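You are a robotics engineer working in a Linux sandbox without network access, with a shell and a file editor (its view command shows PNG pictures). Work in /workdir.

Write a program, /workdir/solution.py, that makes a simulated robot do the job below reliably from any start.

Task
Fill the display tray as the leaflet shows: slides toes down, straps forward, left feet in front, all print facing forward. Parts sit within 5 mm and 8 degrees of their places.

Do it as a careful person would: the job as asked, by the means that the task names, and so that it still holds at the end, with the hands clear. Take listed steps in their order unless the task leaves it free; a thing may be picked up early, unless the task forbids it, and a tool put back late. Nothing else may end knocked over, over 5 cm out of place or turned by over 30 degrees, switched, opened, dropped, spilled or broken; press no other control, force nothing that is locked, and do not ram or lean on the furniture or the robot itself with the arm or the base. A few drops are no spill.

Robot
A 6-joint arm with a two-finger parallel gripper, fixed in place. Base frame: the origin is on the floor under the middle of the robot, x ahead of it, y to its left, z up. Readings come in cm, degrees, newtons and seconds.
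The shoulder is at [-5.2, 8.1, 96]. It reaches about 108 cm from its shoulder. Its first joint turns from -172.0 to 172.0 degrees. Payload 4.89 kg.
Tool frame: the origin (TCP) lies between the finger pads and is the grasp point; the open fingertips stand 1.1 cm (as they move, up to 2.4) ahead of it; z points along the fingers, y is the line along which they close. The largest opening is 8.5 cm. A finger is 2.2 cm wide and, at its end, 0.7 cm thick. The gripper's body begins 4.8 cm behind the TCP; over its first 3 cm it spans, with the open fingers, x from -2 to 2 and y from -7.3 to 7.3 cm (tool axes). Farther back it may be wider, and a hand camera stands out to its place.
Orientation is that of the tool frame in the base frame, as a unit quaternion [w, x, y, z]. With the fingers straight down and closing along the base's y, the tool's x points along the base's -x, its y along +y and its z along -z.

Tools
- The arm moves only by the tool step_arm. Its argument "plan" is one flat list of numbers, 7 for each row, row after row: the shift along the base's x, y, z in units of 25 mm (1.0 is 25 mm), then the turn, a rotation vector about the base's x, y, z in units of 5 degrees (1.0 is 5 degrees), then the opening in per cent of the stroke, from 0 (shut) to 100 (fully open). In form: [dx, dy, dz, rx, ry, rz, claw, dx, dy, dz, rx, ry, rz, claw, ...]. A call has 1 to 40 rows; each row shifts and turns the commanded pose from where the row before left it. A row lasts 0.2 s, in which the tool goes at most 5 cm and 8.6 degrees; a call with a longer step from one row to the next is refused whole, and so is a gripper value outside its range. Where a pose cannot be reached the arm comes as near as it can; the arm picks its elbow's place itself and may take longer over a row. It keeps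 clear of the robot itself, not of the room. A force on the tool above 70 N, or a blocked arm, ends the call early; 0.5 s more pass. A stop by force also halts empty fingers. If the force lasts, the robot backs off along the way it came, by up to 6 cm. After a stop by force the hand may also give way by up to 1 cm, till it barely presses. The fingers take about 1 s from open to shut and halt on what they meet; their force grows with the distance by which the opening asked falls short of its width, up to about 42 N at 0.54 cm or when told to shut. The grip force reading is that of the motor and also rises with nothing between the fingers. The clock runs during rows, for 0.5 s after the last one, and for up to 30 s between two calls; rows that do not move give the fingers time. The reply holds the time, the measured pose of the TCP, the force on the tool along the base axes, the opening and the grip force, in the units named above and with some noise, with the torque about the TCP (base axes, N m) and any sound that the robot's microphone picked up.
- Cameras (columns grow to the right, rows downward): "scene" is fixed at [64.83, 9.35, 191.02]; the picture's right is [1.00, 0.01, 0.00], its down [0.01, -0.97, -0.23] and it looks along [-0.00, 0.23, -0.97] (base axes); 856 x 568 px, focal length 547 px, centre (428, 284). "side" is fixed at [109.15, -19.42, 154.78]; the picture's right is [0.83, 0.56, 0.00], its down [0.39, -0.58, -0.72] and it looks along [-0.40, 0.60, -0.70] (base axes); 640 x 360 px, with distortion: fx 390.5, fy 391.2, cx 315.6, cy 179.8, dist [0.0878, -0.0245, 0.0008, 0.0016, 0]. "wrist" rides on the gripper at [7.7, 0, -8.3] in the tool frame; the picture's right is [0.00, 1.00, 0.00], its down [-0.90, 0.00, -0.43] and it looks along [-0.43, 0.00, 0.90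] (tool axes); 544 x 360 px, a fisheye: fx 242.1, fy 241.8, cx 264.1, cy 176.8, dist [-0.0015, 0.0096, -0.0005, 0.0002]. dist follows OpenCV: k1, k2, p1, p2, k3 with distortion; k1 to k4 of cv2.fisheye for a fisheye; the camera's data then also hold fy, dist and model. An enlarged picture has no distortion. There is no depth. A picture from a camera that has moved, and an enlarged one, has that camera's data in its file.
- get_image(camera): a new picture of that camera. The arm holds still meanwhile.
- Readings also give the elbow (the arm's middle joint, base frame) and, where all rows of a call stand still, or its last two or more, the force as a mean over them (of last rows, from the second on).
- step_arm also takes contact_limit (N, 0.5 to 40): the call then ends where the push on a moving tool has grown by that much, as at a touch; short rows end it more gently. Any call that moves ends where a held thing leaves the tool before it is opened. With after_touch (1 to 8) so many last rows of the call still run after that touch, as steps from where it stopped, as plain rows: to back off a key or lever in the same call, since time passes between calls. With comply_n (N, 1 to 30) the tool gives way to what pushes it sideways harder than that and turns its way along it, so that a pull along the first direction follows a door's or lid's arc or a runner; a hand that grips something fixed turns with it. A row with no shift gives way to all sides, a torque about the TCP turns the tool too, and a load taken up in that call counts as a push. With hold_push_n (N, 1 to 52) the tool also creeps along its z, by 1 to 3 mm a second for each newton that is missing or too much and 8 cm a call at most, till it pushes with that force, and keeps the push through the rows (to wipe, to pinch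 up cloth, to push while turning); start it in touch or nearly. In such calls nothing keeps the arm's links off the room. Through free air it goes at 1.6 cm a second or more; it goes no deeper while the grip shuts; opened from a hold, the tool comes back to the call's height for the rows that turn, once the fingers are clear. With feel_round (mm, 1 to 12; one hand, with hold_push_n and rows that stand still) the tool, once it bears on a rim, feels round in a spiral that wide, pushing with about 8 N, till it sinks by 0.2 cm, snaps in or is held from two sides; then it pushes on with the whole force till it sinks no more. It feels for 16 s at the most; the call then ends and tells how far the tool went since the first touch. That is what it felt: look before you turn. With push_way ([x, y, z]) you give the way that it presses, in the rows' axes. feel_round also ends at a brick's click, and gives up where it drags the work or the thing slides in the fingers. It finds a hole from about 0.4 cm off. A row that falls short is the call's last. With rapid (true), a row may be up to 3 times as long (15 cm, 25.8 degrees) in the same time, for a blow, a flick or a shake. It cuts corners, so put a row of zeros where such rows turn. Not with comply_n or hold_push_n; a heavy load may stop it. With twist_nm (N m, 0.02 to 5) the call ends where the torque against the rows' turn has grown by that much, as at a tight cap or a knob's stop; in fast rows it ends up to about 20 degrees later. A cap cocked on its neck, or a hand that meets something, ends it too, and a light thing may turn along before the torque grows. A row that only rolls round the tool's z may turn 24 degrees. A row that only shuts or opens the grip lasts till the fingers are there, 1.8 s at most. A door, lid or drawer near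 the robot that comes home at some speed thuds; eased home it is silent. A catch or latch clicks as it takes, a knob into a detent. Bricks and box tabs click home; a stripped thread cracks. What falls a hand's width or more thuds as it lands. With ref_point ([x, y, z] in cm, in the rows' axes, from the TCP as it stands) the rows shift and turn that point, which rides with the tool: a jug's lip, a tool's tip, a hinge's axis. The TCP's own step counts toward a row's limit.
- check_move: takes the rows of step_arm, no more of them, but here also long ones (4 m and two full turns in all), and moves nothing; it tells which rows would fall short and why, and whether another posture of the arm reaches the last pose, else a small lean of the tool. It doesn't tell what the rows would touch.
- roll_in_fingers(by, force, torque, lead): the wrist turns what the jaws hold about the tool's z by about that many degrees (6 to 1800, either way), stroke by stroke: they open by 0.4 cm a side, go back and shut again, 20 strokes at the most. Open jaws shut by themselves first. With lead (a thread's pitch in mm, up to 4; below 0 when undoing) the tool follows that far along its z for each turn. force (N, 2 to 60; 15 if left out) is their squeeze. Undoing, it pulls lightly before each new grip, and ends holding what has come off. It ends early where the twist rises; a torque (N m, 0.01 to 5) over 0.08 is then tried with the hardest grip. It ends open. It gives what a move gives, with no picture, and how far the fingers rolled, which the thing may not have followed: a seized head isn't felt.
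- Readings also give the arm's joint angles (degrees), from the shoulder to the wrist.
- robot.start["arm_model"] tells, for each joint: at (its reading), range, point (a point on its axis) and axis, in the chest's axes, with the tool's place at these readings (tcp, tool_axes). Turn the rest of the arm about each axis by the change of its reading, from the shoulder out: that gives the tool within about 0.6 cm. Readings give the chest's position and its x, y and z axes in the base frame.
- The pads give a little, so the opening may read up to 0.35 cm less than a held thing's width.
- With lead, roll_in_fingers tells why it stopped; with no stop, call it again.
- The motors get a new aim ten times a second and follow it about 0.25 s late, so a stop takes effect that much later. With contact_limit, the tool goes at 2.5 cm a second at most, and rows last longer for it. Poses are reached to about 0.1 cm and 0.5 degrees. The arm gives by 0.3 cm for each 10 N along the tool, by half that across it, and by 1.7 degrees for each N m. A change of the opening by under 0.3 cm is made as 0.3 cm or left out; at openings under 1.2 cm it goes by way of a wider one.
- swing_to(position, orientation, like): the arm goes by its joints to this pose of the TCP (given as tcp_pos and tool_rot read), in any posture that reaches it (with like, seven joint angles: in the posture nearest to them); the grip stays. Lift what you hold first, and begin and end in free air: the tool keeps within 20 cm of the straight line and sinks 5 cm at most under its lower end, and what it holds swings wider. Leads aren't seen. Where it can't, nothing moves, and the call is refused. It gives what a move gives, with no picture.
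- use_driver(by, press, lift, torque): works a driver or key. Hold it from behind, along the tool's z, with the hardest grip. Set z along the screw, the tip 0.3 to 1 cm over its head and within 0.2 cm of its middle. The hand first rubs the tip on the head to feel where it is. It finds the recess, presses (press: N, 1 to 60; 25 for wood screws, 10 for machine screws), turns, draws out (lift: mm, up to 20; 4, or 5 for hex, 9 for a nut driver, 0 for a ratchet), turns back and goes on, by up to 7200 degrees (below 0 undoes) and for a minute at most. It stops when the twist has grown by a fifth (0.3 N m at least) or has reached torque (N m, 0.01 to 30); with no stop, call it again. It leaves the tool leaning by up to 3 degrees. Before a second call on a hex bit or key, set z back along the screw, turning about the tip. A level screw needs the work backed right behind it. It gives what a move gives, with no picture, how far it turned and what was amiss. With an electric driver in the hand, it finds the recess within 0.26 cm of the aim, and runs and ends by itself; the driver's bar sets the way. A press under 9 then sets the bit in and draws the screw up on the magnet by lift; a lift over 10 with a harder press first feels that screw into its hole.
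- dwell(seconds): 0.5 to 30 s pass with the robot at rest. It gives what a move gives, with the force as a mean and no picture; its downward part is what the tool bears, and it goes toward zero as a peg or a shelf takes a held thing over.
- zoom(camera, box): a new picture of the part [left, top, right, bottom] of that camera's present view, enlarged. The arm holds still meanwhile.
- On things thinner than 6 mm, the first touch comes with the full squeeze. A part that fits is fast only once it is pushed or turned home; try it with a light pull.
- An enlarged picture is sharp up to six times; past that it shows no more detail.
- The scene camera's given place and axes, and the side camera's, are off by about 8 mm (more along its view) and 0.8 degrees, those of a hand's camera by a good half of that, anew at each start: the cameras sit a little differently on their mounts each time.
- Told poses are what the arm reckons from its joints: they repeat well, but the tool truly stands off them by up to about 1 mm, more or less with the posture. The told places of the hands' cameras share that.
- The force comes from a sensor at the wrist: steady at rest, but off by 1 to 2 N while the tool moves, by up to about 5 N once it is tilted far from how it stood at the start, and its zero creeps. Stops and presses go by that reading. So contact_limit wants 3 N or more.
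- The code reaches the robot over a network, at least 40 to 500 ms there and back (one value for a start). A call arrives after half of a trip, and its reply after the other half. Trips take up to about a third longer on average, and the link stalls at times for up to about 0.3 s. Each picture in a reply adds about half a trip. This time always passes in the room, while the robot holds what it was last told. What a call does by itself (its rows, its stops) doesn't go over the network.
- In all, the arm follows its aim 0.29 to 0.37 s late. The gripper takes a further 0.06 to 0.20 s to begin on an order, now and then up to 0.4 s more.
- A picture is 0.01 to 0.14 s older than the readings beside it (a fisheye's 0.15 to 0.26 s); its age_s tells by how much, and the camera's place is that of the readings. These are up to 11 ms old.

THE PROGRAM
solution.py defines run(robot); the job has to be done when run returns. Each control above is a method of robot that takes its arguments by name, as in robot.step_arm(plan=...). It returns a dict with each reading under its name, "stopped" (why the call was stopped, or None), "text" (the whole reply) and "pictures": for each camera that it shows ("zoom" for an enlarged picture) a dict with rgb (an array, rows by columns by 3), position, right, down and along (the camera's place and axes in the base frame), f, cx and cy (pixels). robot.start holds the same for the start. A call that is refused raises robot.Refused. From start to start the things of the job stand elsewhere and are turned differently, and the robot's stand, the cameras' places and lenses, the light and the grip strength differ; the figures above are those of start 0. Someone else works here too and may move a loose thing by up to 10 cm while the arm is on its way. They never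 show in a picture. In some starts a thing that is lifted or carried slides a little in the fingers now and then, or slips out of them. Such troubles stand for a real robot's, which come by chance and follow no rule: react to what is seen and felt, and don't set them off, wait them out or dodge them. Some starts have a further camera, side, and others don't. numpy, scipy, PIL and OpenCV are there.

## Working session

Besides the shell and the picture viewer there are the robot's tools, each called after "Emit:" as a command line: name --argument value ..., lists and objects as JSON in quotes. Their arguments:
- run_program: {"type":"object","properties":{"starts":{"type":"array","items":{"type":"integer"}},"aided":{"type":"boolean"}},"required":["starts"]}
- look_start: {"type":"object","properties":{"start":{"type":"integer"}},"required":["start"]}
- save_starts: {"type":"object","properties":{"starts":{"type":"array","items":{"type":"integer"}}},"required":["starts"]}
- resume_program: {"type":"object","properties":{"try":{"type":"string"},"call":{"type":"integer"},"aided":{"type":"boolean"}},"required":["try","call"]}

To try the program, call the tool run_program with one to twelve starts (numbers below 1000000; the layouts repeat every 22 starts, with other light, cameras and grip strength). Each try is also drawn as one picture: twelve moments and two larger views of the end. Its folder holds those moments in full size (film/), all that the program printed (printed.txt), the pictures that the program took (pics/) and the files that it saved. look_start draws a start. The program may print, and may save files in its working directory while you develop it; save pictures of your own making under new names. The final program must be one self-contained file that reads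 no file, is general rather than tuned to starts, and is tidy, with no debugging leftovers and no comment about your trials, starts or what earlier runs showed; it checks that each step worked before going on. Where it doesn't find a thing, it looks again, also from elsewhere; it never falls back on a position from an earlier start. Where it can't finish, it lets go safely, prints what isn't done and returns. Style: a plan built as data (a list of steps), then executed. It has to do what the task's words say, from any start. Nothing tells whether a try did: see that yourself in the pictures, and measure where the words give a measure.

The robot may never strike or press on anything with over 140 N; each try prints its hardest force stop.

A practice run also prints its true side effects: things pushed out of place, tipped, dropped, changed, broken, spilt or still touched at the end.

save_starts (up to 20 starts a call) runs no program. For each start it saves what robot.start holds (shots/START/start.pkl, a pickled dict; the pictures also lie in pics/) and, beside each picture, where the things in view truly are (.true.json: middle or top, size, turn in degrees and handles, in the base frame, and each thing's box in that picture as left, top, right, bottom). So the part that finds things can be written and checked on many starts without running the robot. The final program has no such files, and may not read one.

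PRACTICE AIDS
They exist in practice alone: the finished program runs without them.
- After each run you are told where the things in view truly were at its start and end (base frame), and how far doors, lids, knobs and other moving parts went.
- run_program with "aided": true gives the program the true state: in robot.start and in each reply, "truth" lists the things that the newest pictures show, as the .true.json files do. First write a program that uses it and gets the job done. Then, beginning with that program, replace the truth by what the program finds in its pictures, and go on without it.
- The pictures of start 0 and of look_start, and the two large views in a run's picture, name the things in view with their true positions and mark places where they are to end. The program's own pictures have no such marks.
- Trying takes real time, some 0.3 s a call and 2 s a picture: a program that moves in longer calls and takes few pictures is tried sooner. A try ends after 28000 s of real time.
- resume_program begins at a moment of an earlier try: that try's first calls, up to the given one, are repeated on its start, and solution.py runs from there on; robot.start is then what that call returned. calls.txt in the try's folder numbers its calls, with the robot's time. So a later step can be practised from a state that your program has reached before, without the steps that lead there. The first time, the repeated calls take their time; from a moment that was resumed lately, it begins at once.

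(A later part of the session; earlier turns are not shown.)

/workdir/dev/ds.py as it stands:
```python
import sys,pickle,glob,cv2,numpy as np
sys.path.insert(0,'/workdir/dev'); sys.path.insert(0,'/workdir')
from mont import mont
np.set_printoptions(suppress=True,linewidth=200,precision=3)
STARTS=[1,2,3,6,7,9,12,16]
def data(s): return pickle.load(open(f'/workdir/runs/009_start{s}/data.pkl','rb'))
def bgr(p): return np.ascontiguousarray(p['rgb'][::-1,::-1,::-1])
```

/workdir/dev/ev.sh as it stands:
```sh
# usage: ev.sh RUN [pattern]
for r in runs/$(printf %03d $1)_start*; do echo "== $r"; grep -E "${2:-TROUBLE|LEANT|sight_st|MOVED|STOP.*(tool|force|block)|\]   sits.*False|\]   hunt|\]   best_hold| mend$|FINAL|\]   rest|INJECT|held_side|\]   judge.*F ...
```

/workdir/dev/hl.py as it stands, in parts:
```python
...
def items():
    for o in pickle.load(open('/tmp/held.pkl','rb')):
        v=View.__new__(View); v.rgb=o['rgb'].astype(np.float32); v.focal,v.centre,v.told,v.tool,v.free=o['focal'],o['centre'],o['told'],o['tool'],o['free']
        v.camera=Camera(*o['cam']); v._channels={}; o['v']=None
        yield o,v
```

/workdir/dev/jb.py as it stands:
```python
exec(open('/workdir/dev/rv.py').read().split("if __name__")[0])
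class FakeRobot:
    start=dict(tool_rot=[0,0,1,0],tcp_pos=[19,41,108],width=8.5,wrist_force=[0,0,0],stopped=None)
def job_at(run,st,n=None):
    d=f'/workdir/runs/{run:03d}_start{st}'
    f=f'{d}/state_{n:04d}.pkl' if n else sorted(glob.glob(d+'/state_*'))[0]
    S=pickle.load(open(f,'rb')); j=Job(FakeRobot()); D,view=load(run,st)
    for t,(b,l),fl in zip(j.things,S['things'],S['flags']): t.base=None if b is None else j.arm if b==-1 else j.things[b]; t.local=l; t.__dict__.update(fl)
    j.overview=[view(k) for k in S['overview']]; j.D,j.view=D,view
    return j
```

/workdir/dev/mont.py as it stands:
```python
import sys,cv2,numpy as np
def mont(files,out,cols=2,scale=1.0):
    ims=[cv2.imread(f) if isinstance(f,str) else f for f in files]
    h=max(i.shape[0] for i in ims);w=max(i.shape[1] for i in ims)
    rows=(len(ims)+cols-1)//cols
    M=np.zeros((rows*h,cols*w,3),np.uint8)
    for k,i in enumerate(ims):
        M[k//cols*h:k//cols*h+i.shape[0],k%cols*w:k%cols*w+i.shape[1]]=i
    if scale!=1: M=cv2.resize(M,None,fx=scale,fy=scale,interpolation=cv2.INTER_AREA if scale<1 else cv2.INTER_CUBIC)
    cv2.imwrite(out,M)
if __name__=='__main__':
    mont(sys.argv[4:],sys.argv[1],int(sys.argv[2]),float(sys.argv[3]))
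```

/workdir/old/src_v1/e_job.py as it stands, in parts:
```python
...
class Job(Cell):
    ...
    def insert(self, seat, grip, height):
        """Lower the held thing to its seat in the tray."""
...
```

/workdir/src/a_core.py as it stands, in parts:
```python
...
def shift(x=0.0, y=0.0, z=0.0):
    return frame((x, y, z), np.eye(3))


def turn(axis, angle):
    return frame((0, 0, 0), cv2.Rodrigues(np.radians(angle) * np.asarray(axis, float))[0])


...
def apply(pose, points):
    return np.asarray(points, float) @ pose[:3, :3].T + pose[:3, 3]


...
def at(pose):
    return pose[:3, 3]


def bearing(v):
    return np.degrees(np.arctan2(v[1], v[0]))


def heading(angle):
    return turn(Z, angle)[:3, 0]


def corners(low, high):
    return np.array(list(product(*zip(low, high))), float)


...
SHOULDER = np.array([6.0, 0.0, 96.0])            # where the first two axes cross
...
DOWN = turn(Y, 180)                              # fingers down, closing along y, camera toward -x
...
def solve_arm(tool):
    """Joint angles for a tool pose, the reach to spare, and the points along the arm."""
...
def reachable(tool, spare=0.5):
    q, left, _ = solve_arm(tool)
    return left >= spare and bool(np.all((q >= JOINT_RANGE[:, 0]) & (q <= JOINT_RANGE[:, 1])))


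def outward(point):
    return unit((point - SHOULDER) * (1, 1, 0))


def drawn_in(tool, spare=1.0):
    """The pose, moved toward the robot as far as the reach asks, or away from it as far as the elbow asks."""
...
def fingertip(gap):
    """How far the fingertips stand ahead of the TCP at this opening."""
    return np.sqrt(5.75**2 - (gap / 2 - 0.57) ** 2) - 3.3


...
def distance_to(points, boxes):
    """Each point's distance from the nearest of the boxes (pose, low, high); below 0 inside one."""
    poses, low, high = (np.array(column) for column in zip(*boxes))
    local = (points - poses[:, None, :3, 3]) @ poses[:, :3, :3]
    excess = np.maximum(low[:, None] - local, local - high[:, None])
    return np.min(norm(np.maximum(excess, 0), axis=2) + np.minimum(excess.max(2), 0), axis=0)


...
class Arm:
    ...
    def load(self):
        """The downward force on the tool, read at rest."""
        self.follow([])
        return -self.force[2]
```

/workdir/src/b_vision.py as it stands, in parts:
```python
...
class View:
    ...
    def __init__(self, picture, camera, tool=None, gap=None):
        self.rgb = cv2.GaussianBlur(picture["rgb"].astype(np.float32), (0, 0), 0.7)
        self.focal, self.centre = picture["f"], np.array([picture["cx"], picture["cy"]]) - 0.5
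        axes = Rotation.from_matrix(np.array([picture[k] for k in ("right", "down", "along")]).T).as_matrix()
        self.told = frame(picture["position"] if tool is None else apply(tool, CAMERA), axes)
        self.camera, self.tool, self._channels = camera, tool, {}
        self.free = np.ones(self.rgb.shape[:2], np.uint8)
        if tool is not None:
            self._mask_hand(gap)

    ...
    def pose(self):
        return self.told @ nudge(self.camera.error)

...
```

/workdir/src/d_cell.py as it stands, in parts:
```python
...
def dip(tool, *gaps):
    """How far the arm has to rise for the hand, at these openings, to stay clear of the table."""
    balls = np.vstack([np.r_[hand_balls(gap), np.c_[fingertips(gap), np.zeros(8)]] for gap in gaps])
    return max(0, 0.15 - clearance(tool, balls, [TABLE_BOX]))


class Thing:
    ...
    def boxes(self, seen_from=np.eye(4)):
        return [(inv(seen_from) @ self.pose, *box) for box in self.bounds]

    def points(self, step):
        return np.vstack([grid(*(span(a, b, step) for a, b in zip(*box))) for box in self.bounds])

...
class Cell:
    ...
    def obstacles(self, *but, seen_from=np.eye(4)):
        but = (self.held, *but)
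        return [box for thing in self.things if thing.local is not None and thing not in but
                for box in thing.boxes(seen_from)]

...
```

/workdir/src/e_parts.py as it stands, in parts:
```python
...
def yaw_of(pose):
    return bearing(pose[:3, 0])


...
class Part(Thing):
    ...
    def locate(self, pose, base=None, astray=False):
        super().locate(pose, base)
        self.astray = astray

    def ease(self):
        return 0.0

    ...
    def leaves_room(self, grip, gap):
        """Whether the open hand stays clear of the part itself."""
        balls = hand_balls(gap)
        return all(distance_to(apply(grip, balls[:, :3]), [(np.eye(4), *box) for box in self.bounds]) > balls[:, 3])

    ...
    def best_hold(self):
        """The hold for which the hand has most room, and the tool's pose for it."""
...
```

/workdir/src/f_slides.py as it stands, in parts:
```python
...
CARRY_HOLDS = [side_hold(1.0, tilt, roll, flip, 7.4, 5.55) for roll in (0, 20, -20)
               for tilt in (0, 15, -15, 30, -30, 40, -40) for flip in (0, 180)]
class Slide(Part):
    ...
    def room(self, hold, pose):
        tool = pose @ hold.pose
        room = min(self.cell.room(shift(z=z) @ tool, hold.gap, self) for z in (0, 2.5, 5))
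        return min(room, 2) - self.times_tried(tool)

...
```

```bash
cd /workdir && head -60 runs/059_start180/log.txt | cut -c1-220; sh dev/ev.sh 59 | head -50
```

```text
[1 0s]   scan sight<find_tray blue [(0.72, [46.5, 65.7], -44)]
[3 5s]   scan sight<find_tray blue [(0.75, [46.2, 66.7], -46)]
[13 26s]   scan calibrate<find_tray blue [(0.82, [46.2, 66.7], -46)]
[19 37s]   scan candidates<survey red [(1.46, [48.4, 81.9], -51)]
[19 37s]   scan candidates<survey line [(0.39, [40.3, 58.9], 134), (0.31, [42.4, 56.6], 135), (0.26, [44.6, 54.5], 135)]
[19 37s]   scan candidates<survey line [(0.33, [74.7, 35.8], 23), (0.23, [72.4, 38.6], 23), (0.22, [76.5, 32.6], 25)]
[19 37s]   scan candidates<survey red [(1.19, [42.8, 46.7], -45)]
[19 37s]   scan survey<persist wood [(2.06, [81.7, 57.8], -51)]
[19 37s]   scan survey<persist grey [(0.64, [80.1, 25.6], -42)]
[19 37s]   scan candidates<survey pink [(0.93, [69.3, 48.3], 126), (0.86, [25.1, 72.9], 144), (0.54, [23.3, 70.2], 162)]
[19 37s]   scan candidates<survey green [(0.86, [33.4, 93.3], 132), (0.86, [49.4, 41.4], 132), (0.62, [31.0, 91.5], 150)]
[19 37s]   scan candidates<survey orange [(0.9, [17.6, 95.2], 132), (0.69, [63.4, 55.7], 132), (0.61, [15.4, 93.2], 126)]
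[19 37s]   scan candidates<survey purple [(0.93, [55.9, 35.7], 144), (0.86, [18.1, 79.3], 126), (0.62, [53.8, 33.6], 132)]
[21 50s]   scan examine<survey orange [(0.98, [17.4, 95.4], 130)]
[21 50s]   fit examine<survey [10] [-0.11  0.17  0.    0.    0.    0.65] 0.49
[21 50s]   fit examine<survey [10] [-0.19 -0.21  0.    0.    0.   -2.15] 0.25
[21 50s]   fit examine<survey [10] [-0.    0.    0.    0.    0.   -0.01] 0.48
[23 52s]   scan examine<survey purple [(0.91, [18.3, 79.5], 130)]
[23 52s]   fit examine<survey [11] [-0.04 -0.03  0.    0.    0.    1.8 ] 0.22
[23 52s]   fit examine<survey [11] [-0.03 -0.39  0.    0.    0.   -1.71] 0.59
[23 52s]   fit examine<survey [11] [ 0.09 -0.03  0.    0.    0.   -1.16] 0.66
[25 55s]   scan examine<survey pink [(0.91, [25.3, 73.2], 140)]
[25 55s]   fit examine<survey [12] [-0.12 -0.08  0.    0.    0.    1.26] 0.16
[25 55s]   fit examine<survey [12] [ 0.01 -0.24  0.    0.    0.    2.21] 0.55
[25 55s]   fit examine<survey [12] [-0.   -0.    0.    0.    0.    0.01] 0.56
[27 58s]   scan examine<survey green [(0.91, [33.2, 93.5], 130)]
[27 58s]   fit examine<survey [13] [ 0.05 -0.3   0.    0.    0.    2.92] 0.24
[27 58s]   fit examine<survey [13] [ 0.01 -0.3   0.    0.    0.    2.56] 0.5
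[27 58s]   fit examine<survey [13] [ 0.13 -0.01  0.    0.    0.   -1.13] 0.39
[29 62s]   scan examine<survey orange [(0.87, [63.5, 56.1], 130)]
[29 62s]   fit examine<survey [14] [-0.31  0.39  0.    0.    0.   -0.32] 0.25
[29 62s]   fit examine<survey [14] [-0.01 -0.53  0.    0.    0.    2.01] 0.62
[29 62s]   fit examine<survey [14] [ 0.1  -0.01  0.    0.    0.   -1.46] 0.79
[31 65s]   scan examine<survey green [(0.9, [49.8, 41.4], 135)]
[31 65s]   fit examine<survey [15] [ 0.02 -0.03  0.    0.    0.    1.39] 0.14
[31 65s]   fit examine<survey [15] [-0.15 -0.46  0.    0.    0.   -1.33] 0.63
[31 65s]   fit examine<survey [15] [-0.    0.01  0.    0.    0.   -0.02] 0.64
[33 68s]   scan examine<survey pink [(0.98, [69.5, 48.4], 125)]
[33 68s]   fit examine<survey [16] [ 0.03 -0.38  0.    0.    0.    1.06] 0.57
[33 68s]   fit examine<survey [16] [-0.24  0.01  0.    0.    0.   -0.17] 0.23
[33 68s]   fit examine<survey [16] [0.02 0.05 0.   0.   0.   0.54] 0.52
[35 71s]   scan examine<survey purple [(0.98, [56.1, 35.5], 140)]
[35 71s]   fit examine<survey [17] [ 0.04 -0.14  0.    0.    0.    2.03] 0.77
[35 71s]   fit examine<survey [17] [-0.12  0.1   0.    0.    0.    4.08] 0.24
[35 71s]   fit examine<survey [17] [-0.   -0.    0.    0.    0.    0.03] 0.78
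[37 75s]   scan inspect<survey pink [(0.77, [28.3, 73.2], -27)]
[37 75s]   scan inspect<survey green [(0.99, [26.5, 61.9], -45)]
[37 75s]   scan inspect<survey orange [(0.48, [41.4, 52.1], -57)]
[37 75s]   scan inspect<survey purple [(0.87, [30.7, 58.3], -45)]
[37 75s]   scan inspect<survey red [(1.6, [42.8, 46.7], -45)]
[37 75s] STEP long divider
[41 81s]   scan examine<find line [(0.42, [40.6, 58.7], -46)]
[41 81s]   fit examine<find [19, 20] [-0.25 -0.01  0.    0.    0.    0.  ] 0.84
[43 86s]   fit take<advance [21] [ 0.   -0.04  0.    0.    0.   -0.1 ] 0.96
[44 89s]   lower take<advance left -0.00 off [-0.01  0.05  0.   -0.11  0.04 -0.06] F [0.43 0.41 0.25] w 2.51
[46 93s]   grip seize<seize 0.0 -> 0.33
[49 98s]    held long divider centre err [-0.04 -0.03  0.01] tilt err 0
[49 98s]   fit track<align [22] [ 0.    0.05  0.    0.    0.   -0.09] 1.0
[49 98s]   fit track<align [22] [ 0.    0.05  0.    0.    0.   -0.03] 0.82
[49 98s]   fit track<align [22] [ 0.   -0.01  0.    0.    0.    0.05] 0.82
== runs/059_start180
[155 357s]    MOVED green right-fo [ 38.3 101.6  76.4 -54.    0. ] from [ 33.   93.3  76.4 -49.    0. ]
[155 357s] TROUBLE ('it has moved',) 
[167 382s] TROUBLE ('the hand has no room to take it',) choose_hold<take
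[191 435s]   hunt  at [-30.   19.2   2.4] tilt 9 true 0 err [-0.32  0.15 -0.03]
[191 435s] TROUBLE ('the hand has no room to take it',) best_hold<rescue
[215 498s]   hunt  at [-30.   19.1   2.4] tilt 7 true 0 err [-0.3   0.16 -0.04]
[215 498s] TROUBLE ('the hand has no room to take it',) best_hold<rescue
[239 562s]   hunt  at [-30.   19.2   2.4] tilt 8 true 0 err [-0.29  0.11 -0.02]
[239 562s] TROUBLE ('the hand has no room to take it',) best_hold<rescue
[263 626s]   hunt  at [-30.   19.2   2.4] tilt 7 true 0 err [-0.32  0.13  0.01]
[263 626s] TROUBLE ('the hand has no room to take it',) best_hold<rescue
[287 688s]   hunt  at [-30.   19.1   2.4] tilt 9 true 0 err [-0.33  0.14 -0.01]
[287 688s] TROUBLE ('the hand has no room to take it',) best_hold<rescue
[311 752s]   hunt  at [-30.   19.1   2.4] tilt 9 true 0 err [-0.32  0.14 -0.03]
[311 752s] TROUBLE ('the hand has no room to take it',) best_hold<rescue
[335 813s]   hunt  at [-30.   19.2   2.4] tilt 7 true 0 err [-0.3   0.13 -0.01]
[335 813s] TROUBLE ('the hand has no room to take it',) best_hold<rescue
[337 825s] FINAL -9.2-7.4/0 +39.5+1.3/0 +23.7-12.4/0 -26.9+16.7/0 -44.2+3.0/0 +16.1+1.9/0 +18.6-11.6/0 -39.0-13.3/0
[337 825s] END cpu 130 rss 325
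```

View /workdir/runs/059_start180/film.png

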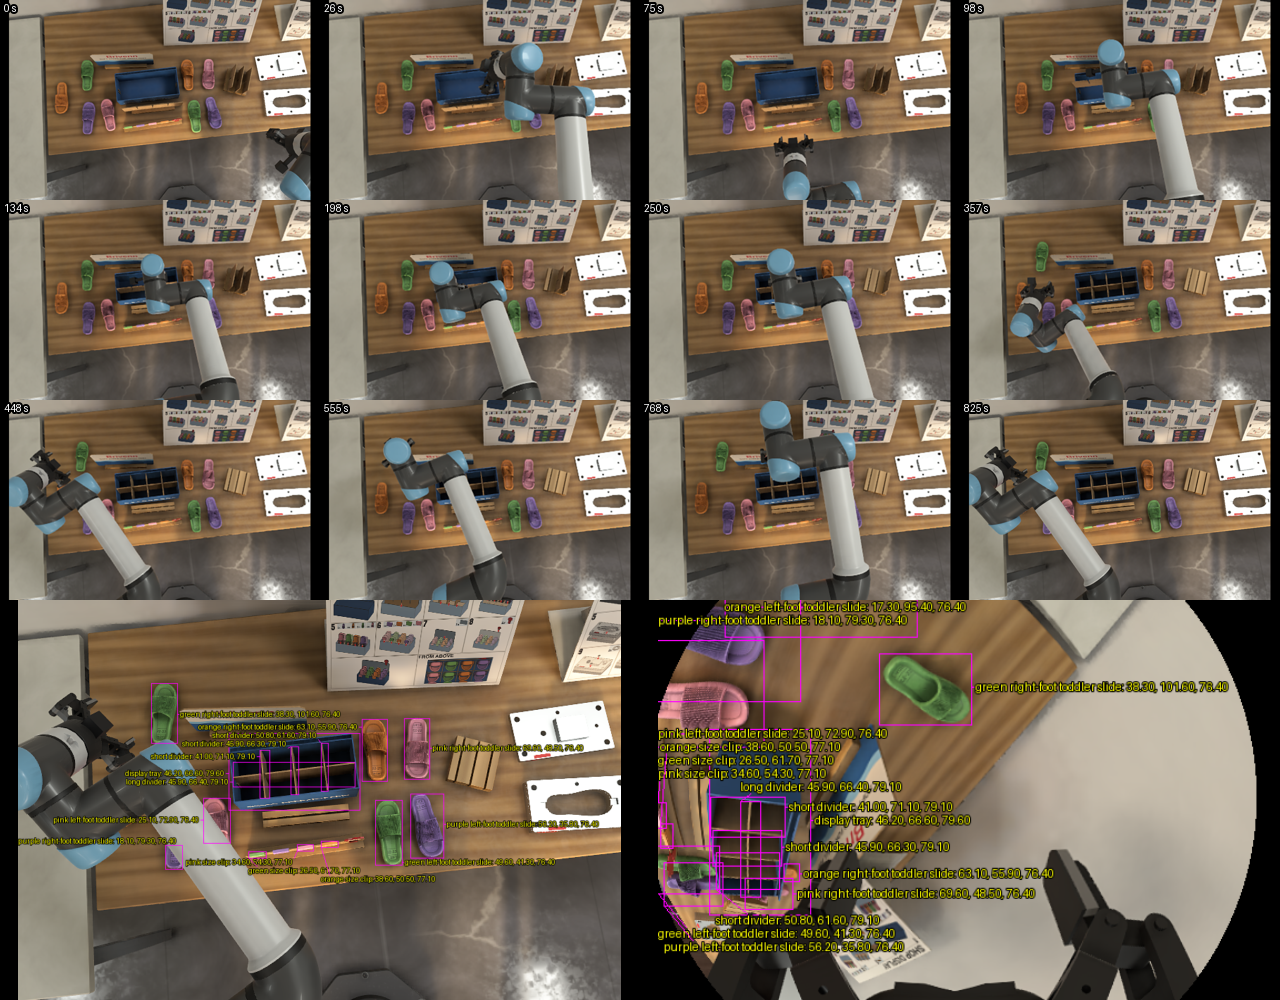

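```bash
cd /workdir && python3 dev/rv.py 59 180 1 1 0 18p && ls runs/059_start180/state* | tail -12; cat dev/lib.py | head -40
```

```text
runs/059_start180/state_0123.pkl
runs/059_start180/state_0133.pkl
runs/059_start180/state_0147.pkl
runs/059_start180/state_0151.pkl
runs/059_start180/state_0159.pkl
runs/059_start180/state_0171.pkl
runs/059_start180/state_0195.pkl
runs/059_start180/state_0219.pkl
runs/059_start180/state_0243.pkl
runs/059_start180/state_0267.pkl
runs/059_start180/state_0291.pkl
runs/059_start180/state_0315.pkl
import sys,glob
sys.path.insert(0,'/workdir/dev')
exec(''.join(open(f).read() for f in sorted(glob.glob('/workdir/src/[a-z]_*.py'))))
from ds import *
import json,time
def truth(s): return json.load(open(f'/workdir/shots/{s}/pics/000_scene.true.json'))['things']
def tpose(t,z=None): c=t['centre']; return shift(c[0],c[1],74 if z is None else c[2]+z)@turn(Z,t['yaw'])
def th(T,n): return [t for t in T if n in t['name']]
def diff(a,b): d=inv(b)@a; return np.r_[at(d),rotation_vector(d)].round(2)
def views(s,err=None):
    D=data(s); cam=Camera(); sc=Camera(); V={}
    for d in D: V.setdefault(d['tag'],[]).append(View(d['pic'],sc) if d['tag']=='scene' else View(d['pic'],cam,d['tool'],8.5))
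    cam.balance(V['tray']); sc.balance(V['scene'])
    try: cam.error=np.load(f'/workdir/dev/he_{s}.npy') if err is None else err
    except FileNotFoundError: pass
    return V
def show(view,items,sc=1,crop=None,flip=True,gain=1):
    im=cv2.resize(np.clip(view.rgb[...,::-1]*gain*(.6+.4*view.free[...,None]),0,255).astype(np.uint8),None,fx=sc,fy=sc,interpolation=cv2.INTER_CUBIC); allp=[]
    for cues,pose in items:
        loc=inv(view.pose)@pose
        for k,(n,m) in enumerate(cues(at(inv(loc)))):
            for u,v in (view.pixels(apply(loc,m[:,:3]))+.5)*sc-.5:
                if abs(u)<5000 and abs(v)<5000: cv2.circle(im,(int(u*16),int(v*16)),9,[(0,255,255),(255,255,0),(0,0,255)][k%3],-1,cv2.LINE_AA,4); allp.append((u,v))
    if crop:
        c=np.clip(np.median(allp,0),crop//2,np.array(im.shape[1::-1])-crop//2).astype(int); im=im[c[1]-crop//2:c[1]+crop//2,c[0]-crop//2:c[0]+crop//2]
    return np.ascontiguousarray(im[::-1,::-1]) if flip and view.tool is not None else im
```

View /workdir/v/a.png

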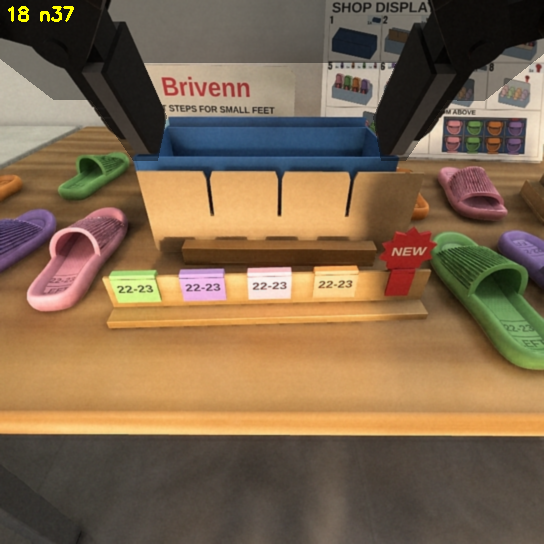

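```bash
cd /workdir && du -sh runs; df -h . | tail -1; ls runs | wc -l; ls runs/*/dev.pkl | wc -l; cat dev/mont.py; python3 - <<'E'
import glob,json,numpy as np,cv2,sys
sys.path.insert(0,'dev')
from mont import mont
fs=sorted(glob.glob('runs/058_start180/pics/*_zoom.json'),key=lambda f:int(f.split('/')[-1].split('_')[0]))
print(open(fs[5]).read()[:600])
c=np.array([34.6,54.3,77.5]); out=[]; seen=[]
for f in fs:
    d=json.load(open(f)); p=np.array(d['position']); R=np.array([d['right'],d['down'],d['along']])
    l=R@(c-p)
    if l[2]<5 or np.linalg.norm(l)>50: continue
    u=d['f']*l[:2]/l[2]+(d['cx'],d['cy']); im=cv2.imread(f.replace('.json','.png'))
    if not(40<u[0]<im.shape[1]-40 and 40<u[1]<im.shape[0]-40): continue
    w=(p-c)/np.linalg.norm(p-c)
    if any(w@s>0.97 for s in seen): continue
    seen.append(w); r=int(d['f']*14/l[2]); im=np.pad(im,((r,r),(r,r),(0,0))); x,y=u.astype(int)
    t=cv2.resize(im[y:y+2*r,x:x+2*r],(320,320),interpolation=cv2.INTER_CUBIC)[::-1,::-1].copy()
    cv2.putText(t,f"{f.split('/')[-1][:3]} az{np.degrees(np.arctan2(-w[1],-w[0]))+43-90:.0f} p{np.degrees(np.arccos(w[2])):.0f}",(5,20),0,0.6,(0,255,255),2); out.append(t)
print(len(out)); mont(out[:20],'v/a.png',5)
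E
```

```text
13G	runs
/dev/vda        252G   14G   68G  18% /
195
163
import sys,cv2,numpy as np
def mont(files,out,cols=2,scale=1.0):
    ims=[cv2.imread(f) if isinstance(f,str) else f for f in files]
    h=max(i.shape[0] for i in ims);w=max(i.shape[1] for i in ims)
    rows=(len(ims)+cols-1)//cols
    M=np.zeros((rows*h,cols*w,3),np.uint8)
    for k,i in enumerate(ims):
        M[k//cols*h:k//cols*h+i.shape[0],k%cols*w:k%cols*w+i.shape[1]]=i
    if scale!=1: M=cv2.resize(M,None,fx=scale,fy=scale,interpolation=cv2.INTER_AREA if scale<1 else cv2.INTER_CUBIC)
    cv2.imwrite(out,M)
if __name__=='__main__':
    mont(sys.argv[4:],sys.argv[1],int(sys.argv[2]),float(sys.argv[3]))
{"position": [29.69, 74.62, 110.23], "right": [0.4339, 0.901, -0.0031], "down": [0.6096, -0.2911, 0.7373], "along": [0.6634, -0.3218, -0.6756], "f": 343.7, "cx": 270.9, "cy": 370.1, "age_s": 0.191}
14
```

View /workdir/v/a.png

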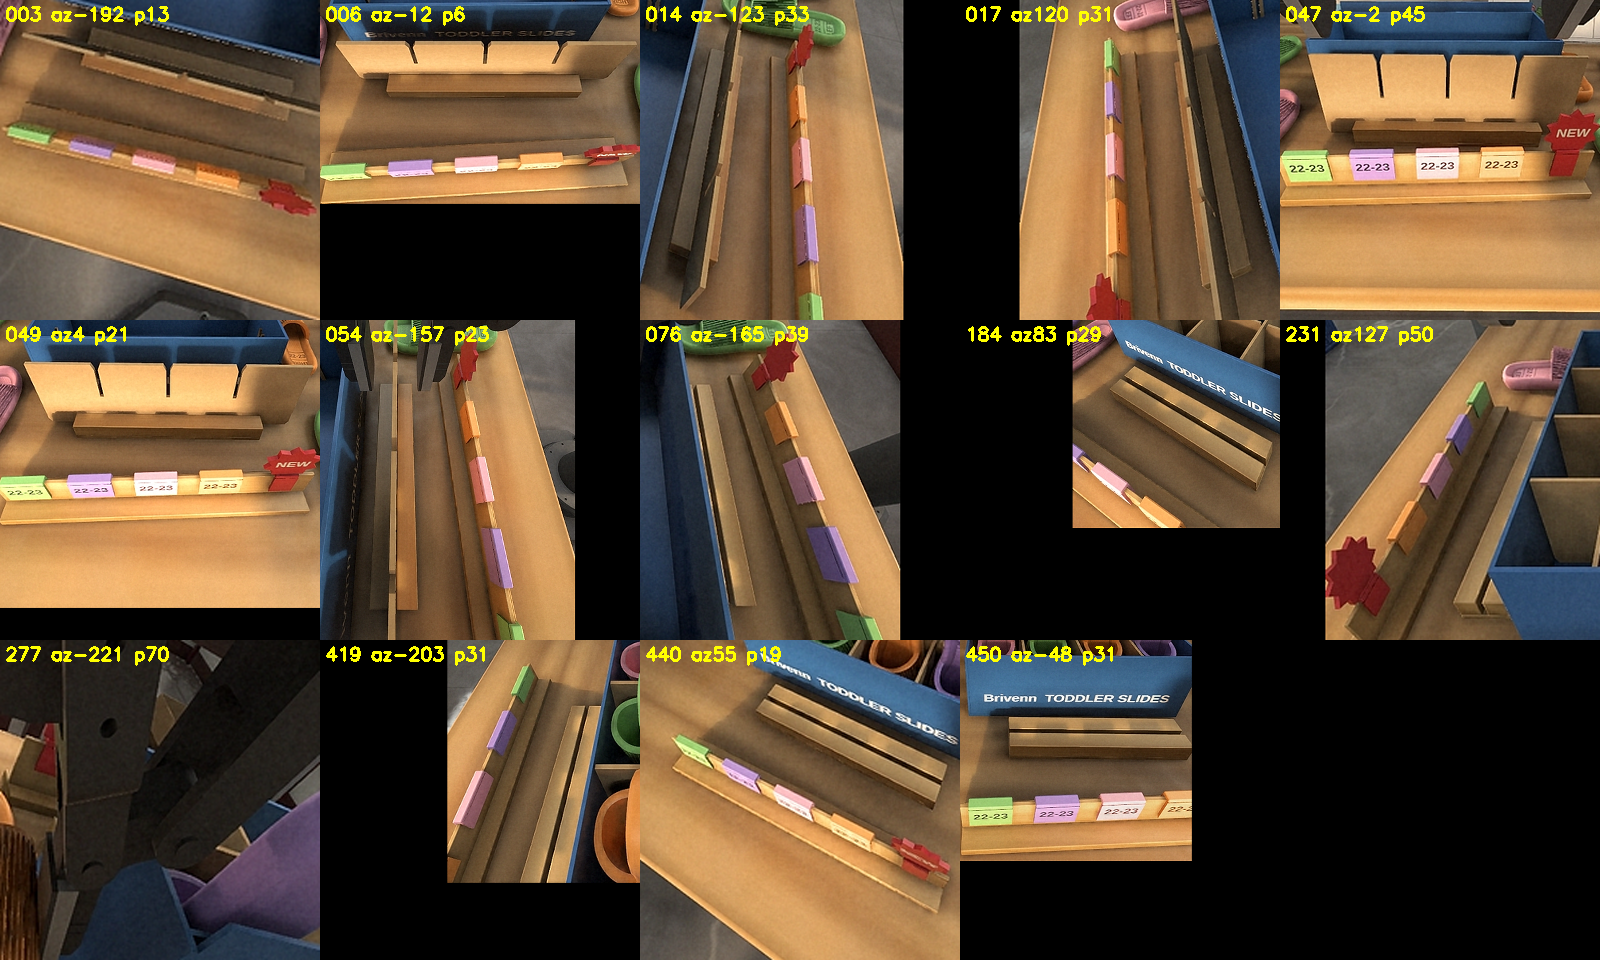

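```bash
cd /workdir && cat > dev/t40.py <<'E'
exec(open('/workdir/dev/jb.py').read())
j=job_at(59,180,171); s=j.parts['green right slide']
print(at(s.pose),yaw_of(s.pose),norm((at(s.pose)-SHOULDER)[:2]),s.astray)
print([ (k,round(solve_arm(s.pose@h.pose)[1],1)) for k,h in enumerate(CARRY_HOLDS) if solve_arm(s.pose@h.pose)[1]>-3])
for k,h in enumerate(CARRY_HOLDS):
    if reachable(s.pose@h.pose): print('carry',k,[round(j.room(shift(z=z)@s.pose@h.pose,h.gap,s),1) for z in (0,2.5,5)])
for h in s.holds:
    t=s.pose@h.pose
    if t[2,2]<-0.1 and solve_arm(t)[1]>0:
        print(at(h.pose@shift(z=2)).round(1),t[:3,2].round(2),'spare',round(solve_arm(t)[1],1),reachable(t),solve_arm(t)[0].round(),'dip',round(dip(t,h.gap,h.width),1),'room',round(j.room(shift(z=dip(t,h.gap,h.width))@t,h.gap,s),1),round(h.cost,2))
print([(getattr(t,'name',type(t).__name__),round(distance_to(apply(s.pose,s.points(1)),t.boxes()).min(),1)) for t in j.things if t.local is not None and t is not s])
E
python3 dev/t40.py
```

```text
[ 38.411 101.334  74.   ] -54.291337117814294 106.39084526763006 True
[(20, np.float64(-1.2)), (21, np.float64(-1.2)), (24, np.float64(0.1)), (25, np.float64(0.1))]
[ 0.  -4.1  0.5] [ 0.57  0.41 -0.71] spare 0.8 True [  72.   89.   16.  143.  115. -152.] dip 0.6 room -1.2 0.18
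[ 0.  -4.1  0.5] [ 0.57  0.41 -0.71] spare 0.8 True [ 72.  89.  16. 143. 115.  28.] dip 0.6 room -1.2 0.54
[ 0.  -4.   0.7] [ 0.7   0.51 -0.5 ] spare 0.6 True [  74.   95.   14.  163.  122. -158.] dip 1.7 room -4.6 0.18
[ 0.  -4.   0.7] [ 0.7   0.51 -0.5 ] spare 0.6 True [ 74.  95.  14. 163. 122.  22.] dip 3.5 room -2.9 0.54
[-0.2 -4.3  0.5] [ 0.23  0.53 -0.81] spare 2.6 True [  66.   80.   29.  145.   90. -144.] dip 1.4 room 0.3 0.38
[-0.2 -4.3  0.5] [ 0.23  0.53 -0.81] spare 2.6 True [ 66.  80.  29. 145.  90.  36.] dip 1.4 room 0.3 0.74
[-0.2 -4.1  0.6] [ 0.43  0.61 -0.66] spare 3.7 True [  69.   82.   35.  164.  101. -143.] dip 1.5 room -5.3 0.38
[-0.2 -4.1  0.6] [ 0.43  0.61 -0.66] spare 3.7 True [ 69.  82.  35. 164. 101.  37.] dip 1.5 room -5.3 0.74
[-0.1 -4.   0.7] [ 0.6   0.64 -0.47] spare 2.6 True [  72.   89.   29.  178.  112. -145.] dip 3.1 room -4.6 0.38
[-0.1 -4.   0.7] [ 0.6   0.64 -0.47] spare 2.6 True [ 72.  89.  29. 178. 112.  35.] dip 3.4 room -4.5 0.74
[('Tray', np.float64(16.2)), ('Thing', np.float64(35.4)), ('Thing', np.float64(27.9)), ('Thing', np.float64(8.7)), ('Thing', np.float64(66.0)), ('Rail', np.float64(30.9)), ('long divider', np.float64(19.5)), ('header', np.float64(6.0)), ('star', np.float64(47.3)), ('left short divider', np.float64(22.9)), ('middle short divider', np.float64(29.6)), ('right short divider', np.float64(36.1)), ('pink right slide', np.float64(55.3)), ('pink left slide', np.float64(15.8)), ('green left slide', np.float64(50.5)), ('orange right slide', np.float64(45.1)), ('orange left slide', np.float64(6.5)), ('purple right slide', np.float64(14.7)), ('purple left slide', np.float64(58.0)), ('pink clip', np.float64(21.9)), ('green clip', np.float64(32.7)), ('orange clip', np.float64(39.5)), ('purple clip', np.float64(35.5)), ('Thing',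 np.float64(77.6))]
```

```bash
cd /workdir && python3 - <<'E'
import glob,re,numpy as np
rows=[]
for f in sorted(glob.glob('runs/*/log.txt')):
    txt=open(f).read()
    if 'INJECT' in txt: continue
    for l in txt.split('\n'):
        m=re.match(r'\[(\d+) .*MOVED (.*?) \[(.*?)\] from \[(.*?)\]',l)
        if m:
            a,b=[np.array(x.split(),float) for x in m.group(3,4)]
            if abs(a[2]-b[2])<.15 and a[4]==b[4]==0 and a[2]<80 and np.linalg.norm(a[:2]-b[:2])<11 and 'tray' not in m.group(2):
                rows.append((f[5:-8],m.group(1),m.group(2),round(np.linalg.norm(a[:2]-b[:2]),1),round(a[3]-b[3]),round(np.linalg.norm(b[:2]-(6,0))),round(np.linalg.norm(a[:2]-(6,0)))))
for r in rows: print(*r)
E
ls shots | head -30 | tr '\n' ' '
```

```text
015_start1 140 purple right-f 8.2 4 69 76
016_start15 71 long divider 5.5 -1 85 80
016_start15 257 orange right-f 8.7 -5 95 97
016_start5 135 purple right-f 6.5 10 66 72
016_start6 69 long divider 6.3 1 87 81
017_start0 150 pink right-foo 8.8 6 93 97
017_start2 241 pink left-foot 6.7 -6 74 80
021_start10 177 pink right-foo 5.3 3 82 88
021_start6 73 long divider 6.1 0 87 81
022_start101 148 green right-fo 6.8 -6 84 83
022_start101 269 orange right-f 1.6 -1 84 83
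022_start102 73 long divider 2.8 0 83 80
022_start102 176 green right-fo 7.2 2 100 101
022_start103 70 long divider 6.2 0 85 79
022_start103 317 orange left-fo 8.4 -2 86 89
022_start15 73 long divider 6.2 0 85 79
022_start4 237 orange right-f 5.5 1 80 82
022_start7 70 long divider 6.3 0 86 80
025_start102 75 long divider 2.7 -1 83 80
025_start111 226 orange right-f 6.8 -6 81 85
025_start113 281 pink left-foot 5.2 -1 69 65
025_start114 132 green right-fo 5.4 5 97 101
025_start15 74 long divider 6.2 0 85 79
025_start7 75 long divider 6.7 0 86 80
025_start7 251 green right-fo 2.9 -23 103 101
032_start115 526 orange left-fo 6.6 -5 79 73
032_start116 71 long divider 6.3 1 87 81
037_start125 96 orange right-f 1.8 12 91 91
046_start117 75 long divider 6.2 -1 86 80
046_start117 289 green right-fo 4.9 -55 103 98
046_start120 212 green right-fo 5.3 1 95 94
046_start122 397 orange right-f 8.5 -15 80 80
046_start138 75 long divider 6.1 0 87 81
046_start139 71 long divider 6.4 0 86 80
046_start139 298 green right-fo 2.6 -24 103 101
046_start139 426 purple left-fo 8.6 -1 75 83
046_start140 181 pink right-foo 5.8 -5 75 81
046_start142 223 pink right-foo 5.5 3 82 87
048_start115 207 green right-fo 6.8 11 87 84
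048_start138 75 long divider 6.2 0 87 81
048_start139 79 long divider 6.3 0 86 80
048_start139 286 green right-fo 4.7 -25 103 98
048_start142 307 purple left-fo 5.7 1 65 59
050_start145 156 green right-fo 9.8 3 84 92
050_start146 79 long divider 2.8 0 83 80
050_start146 254 orange right-f 9.9 -7 87 85
050_start147 97 long divider 5.9 0 85 79
050_start147 206 pink right-foo 6.2 1 96 90
050_start148 197 pink right-foo 9.1 -13 80 83
059_start180 155 green right-fo 9.8 -5 97 107
0 1 10 11 12 13 14 15 16 17 18 19 2 3 4 5 6 7 8 9 
```

```bash
cd /workdir && cat > dev/t41.py <<'E'
exec(open('/workdir/dev/jb.py').read())
import re,os
def states():
    got={}
    for f in sorted(glob.glob('/workdir/runs/0[45]*/log.txt'),reverse=True):
        run,st=map(int,re.search(r'(\d+)_start(\d+)',f).groups())
        if st%22 in got or run<46: continue
        t=open(f).read(); m=re.search(r'\[(\d+) \d+s\] STEP \w+ right slide',t)
        if m and 'INJECT' not in t[:m.start()] and t.startswith('[1 ') and os.path.exists(f[:-7]+f'state_{int(m.group(1)):04d}.pkl') and os.path.exists(f[:-7]+'dev.pkl'): got[st%22]=(run,st,int(m.group(1)))
    return got
def cases(j,rng,n):
    for s in j.parts.values():
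        if isinstance(s,Slide) and s.pose is not None:
            p0=s.pose
            for _ in range(n):
                p=shift(*heading(rng.uniform(0,360))*rng.uniform(5,10))@p0@turn(Z,rng.uniform(-12,12))
                if distance_to(apply(p,s.points(1.5)),j.obstacles(s)).min()<.3: continue
                s.locate(p); yield s
            s.locate(p0)
if __name__=='__main__':
    G=states(); print(G); rng=np.random.default_rng(0); tot=0; bad=[]
    for lay,(run,st,n) in sorted(G.items()):
        j=job_at(run,st,n); b=0; t=0
        for s in cases(j,rng,25):
            t+=1
            if norm((at(s.pose)-SHOULDER)[:2])<92: continue
            if s.ease()>-0.3: continue
            try: s.best_hold(); ok=1
            except Trouble: ok=0
            b+=1; bad.append((run,st,n,s.name,s.pose,ok))
            print(lay,s.name,round(norm((at(s.pose)-SHOULDER)[:2])),round((yaw_of(s.pose)+90-bearing(outward(at(s.pose)))+180)%360-180),'rescue' if ok else 'NONE',flush=True)
        tot+=t
    print(tot,len(bad),sum(1-b[-1] for b in bad)); pickle.dump(bad,open('/workdir/dev/far.pkl','wb'))
E
time timeout 550 python3 dev/t41.py > v/far.txt; head -1 v/far.txt; tail -1 v/far.txt; grep -c . v/far.txt; grep NONE v/far.txt | awk '{printf "%s:%s%s r%s a%s; ",$1,substr($2,1,2),substr($3,1,1),$5,$6}'
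```

```text
{4: (59, 180, 151), 17: (57, 171, 154), 16: (57, 170, 151), 15: (57, 169, 159), 14: (57, 168, 159), 13: (57, 167, 153), 12: (57, 166, 146), 11: (56, 165, 151), 10: (56, 164, 197), 9: (56, 163, 185), 8: (56, 162, 210), 7: (56, 161, 159), 6: (56, 160, 159), 5: (51, 159, 169), 3: (51, 157, 150), 2: (51, 156, 152), 1: (51, 155, 166), 18: (51, 150, 149), 0: (50, 154, 154), 19: (50, 151, 147)}
1291 56 25
58
1:grr r101 a-7; 1:grr r103 a1; 1:grr r100 a-8; 2:orl r104 a118; 2:orl r105 a117; 3:grr r103 a-12; 3:grr r104 a-19; 3:grr r103 a-5; 6:grr r106 a-52; 6:grr r109 a-47; 6:grr r108 a-38; 7:grr r110 a0; 7:grr r109 a-3; 7:grr r108 a16; 7:grr r108 a3; 7:grr r109 a8; 7:grr r110 a15; 7:grr r105 a3; 12:orl r104 a116; 14:grr r107 a-32; 14:grr r107 a-30; 14:grr r105 a-36; 17:grr r99 a-35; 19:grr r101 a-34; 19:grr r99 a-32; 
real	0m59.931s
user	0m59.327s
sys	0m0.525s
```

```bash
cd /workdir && cat > dev/t42.py <<'E'
exec(open('/workdir/dev/jb.py').read())
bad=pickle.load(open('/workdir/dev/far.pkl','rb')); J={}; ims=[]
def room(j,s,tool,gap,width):
    if not reachable(tool): return -99
    r=dip(tool,gap,width)
    if r>.9: return -98
    tool=shift(z=r)@tool
    return min(j.room(drawn_in(p,.5),gap,s) for p in (tool,tool@shift(z=-2.5),tool@shift(z=-5)))
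for run,st,n,name,pose,ok in bad:
    if ok: continue
    j=J.setdefault((run,st),None) or job_at(run,st,n); J[run,st]=j; s=j.parts[name]; p0=s.pose; s.locate(pose); res=[]
    for (y,gap,w),skew,roll,tilt,flip in product(((-5.3,7,4.3),(1,8,5.55),(5.2,8,5.4)),(0,15,-15,30,-30),(0,20,-20,40,-40),(-60,-50,-40,-30,-15,0,15,30,40,50,60),(0,180)):
        if roll and y!=1 and abs(roll)>20: continue
        g=shift(0,y,1+abs(roll)/40*(y==1))@turn(Z,skew)@turn(Y,roll)@turn(X,tilt)@DOWN@turn(Z,90+flip)@shift(z=.9-fingertip(w))
        r=room(j,s,pose@g,gap,w)
        if r>-50 and s.leaves_room(g,gap): res.append((round(min(r,.8)-abs(skew)/100-abs(roll)/80,1),round(r,1),y,skew,roll,tilt,flip))
    print(st%22,name[:9],round(norm((at(pose)-SHOULDER)[:2])),[tuple(map(float,r[1:])) for r in sorted(res,reverse=True)[:2]],flush=True)
    im=np.full((300,300,3),255,np.uint8); f=lambda P:np.int32((P[:,:2]-at(pose)[:2])*(4,-4)+150)
    for t in j.things:
        if t.local is not None:
            for b in t.boxes(): cv2.polylines(im,[cv2.convexHull(f(apply(b[0],corners(*b[1:]))))],1,(0,0,255) if t is s else (0,0,0) if b[2][2]-b[1][2]>8 else (160,160,160))
    cv2.line(im,(150,150),tuple(f(SHOULDER[None])[0].tolist()),(255,200,0)); ims.append(im); s.locate(p0)
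mont(ims,'/workdir/v/a.png',5)
E
time python3 dev/t42.py
```

```text
1 green rig 101 [(-1.5, 1.0, -15.0, 0.0, 30.0, 180.0), (-1.5, 1.0, -15.0, 0.0, 30.0, 0.0)]
1 green rig 103 [(0.0, -5.3, -15.0, 0.0, 15.0, 180.0), (-0.6, -5.3, 0.0, 0.0, 15.0, 180.0)]
1 green rig 100 [(-0.3, 1.0, -15.0, 0.0, 30.0, 180.0), (-0.3, 1.0, -15.0, 0.0, 30.0, 0.0)]
2 orange le 104 [(3.3, 5.2, 30.0, 0.0, -40.0, 180.0), (3.3, 5.2, 30.0, 0.0, -40.0, 0.0)]
2 orange le 105 [(-1.2, 5.2, 30.0, 0.0, -50.0, 180.0)]
3 green rig 103 [(-1.3, -5.3, 0.0, 0.0, 15.0, 180.0), (-1.2, -5.3, -30.0, 0.0, 30.0, 180.0)]
3 green rig 104 [(1.5, -5.3, -30.0, 0.0, 30.0, 180.0), (1.5, -5.3, -30.0, 0.0, 30.0, 0.0)]
3 green rig 103 [(0.2, -5.3, 0.0, 0.0, 15.0, 180.0), (0.4, -5.3, -30.0, 0.0, 30.0, 180.0)]
6 green rig 106 [(2.1, -5.3, 30.0, 0.0, 40.0, 0.0), (-0.9, -5.3, 30.0, 0.0, 40.0, 180.0)]
6 green rig 109 [(-6.4, -5.3, 30.0, 0.0, 50.0, 0.0)]
6 green rig 108 [(-2.5, -5.3, 15.0, 0.0, 40.0, 180.0), (-2.5, -5.3, 15.0, 0.0, 40.0, 0.0)]
7 green rig 110 [(-1.4, -5.3, -30.0, 0.0, 50.0, 0.0), (-2.3, -5.3, 0.0, 0.0, 40.0, 180.0)]
7 green rig 109 [(-1.6, -5.3, 30.0, 0.0, 40.0, 180.0), (-1.6, -5.3, 30.0, 0.0, 40.0, 0.0)]
7 green rig 108 [(-1.0, -5.3, -30.0, 0.0, 30.0, 180.0), (-1.4, -5.3, -15.0, 0.0, 30.0, 180.0)]
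7 green rig 108 [(-1.3, -5.3, -15.0, 0.0, 30.0, 180.0), (-1.5, -5.3, 0.0, 0.0, 30.0, 180.0)]
7 green rig 109 [(-1.7, -5.3, 15.0, 0.0, 40.0, 180.0), (-1.7, -5.3, 15.0, 0.0, 40.0, 0.0)]
7 green rig 110 [(-2.1, -5.3, 0.0, 0.0, 40.0, 180.0), (-2.1, -5.3, 0.0, 0.0, 40.0, 0.0)]
7 green rig 105 [(0.5, -5.3, -30.0, 0.0, 30.0, 180.0), (-0.6, -5.3, 0.0, 0.0, 30.0, 180.0)]
12 orange le 104 [(3.6, 5.2, 30.0, 0.0, -40.0, 180.0), (3.6, 5.2, 30.0, 0.0, -40.0, 0.0)]
14 green rig 107 [(1.3, -5.3, 15.0, 0.0, 30.0, 180.0), (1.3, -5.3, 15.0, 0.0, 30.0, 0.0)]
14 green rig 107 [(1.4, -5.3, 15.0, 0.0, 30.0, 180.0), (1.4, -5.3, 15.0, 0.0, 30.0, 0.0)]
14 green rig 105 [(2.2, -5.3, 0.0, 0.0, 30.0, 180.0), (2.2, -5.3, 0.0, 0.0, 30.0, 0.0)]
17 green rig 99 [(0.7, -5.3, -15.0, 0.0, 30.0, 180.0), (1.6, -5.3, -30.0, 0.0, 30.0, 180.0)]
19 green rig 101 [(1.7, -5.3, -30.0, 0.0, 40.0, 180.0), (1.7, -5.3, -30.0, 0.0, 40.0, 0.0)]
19 green rig 99 [(-0.4, -5.3, -30.0, 0.0, 40.0, 180.0), (-0.4, -5.3, -30.0, 0.0, 40.0, 0.0)]
real	0m22.878s
user	0m22.615s
sys	0m0.388s
```

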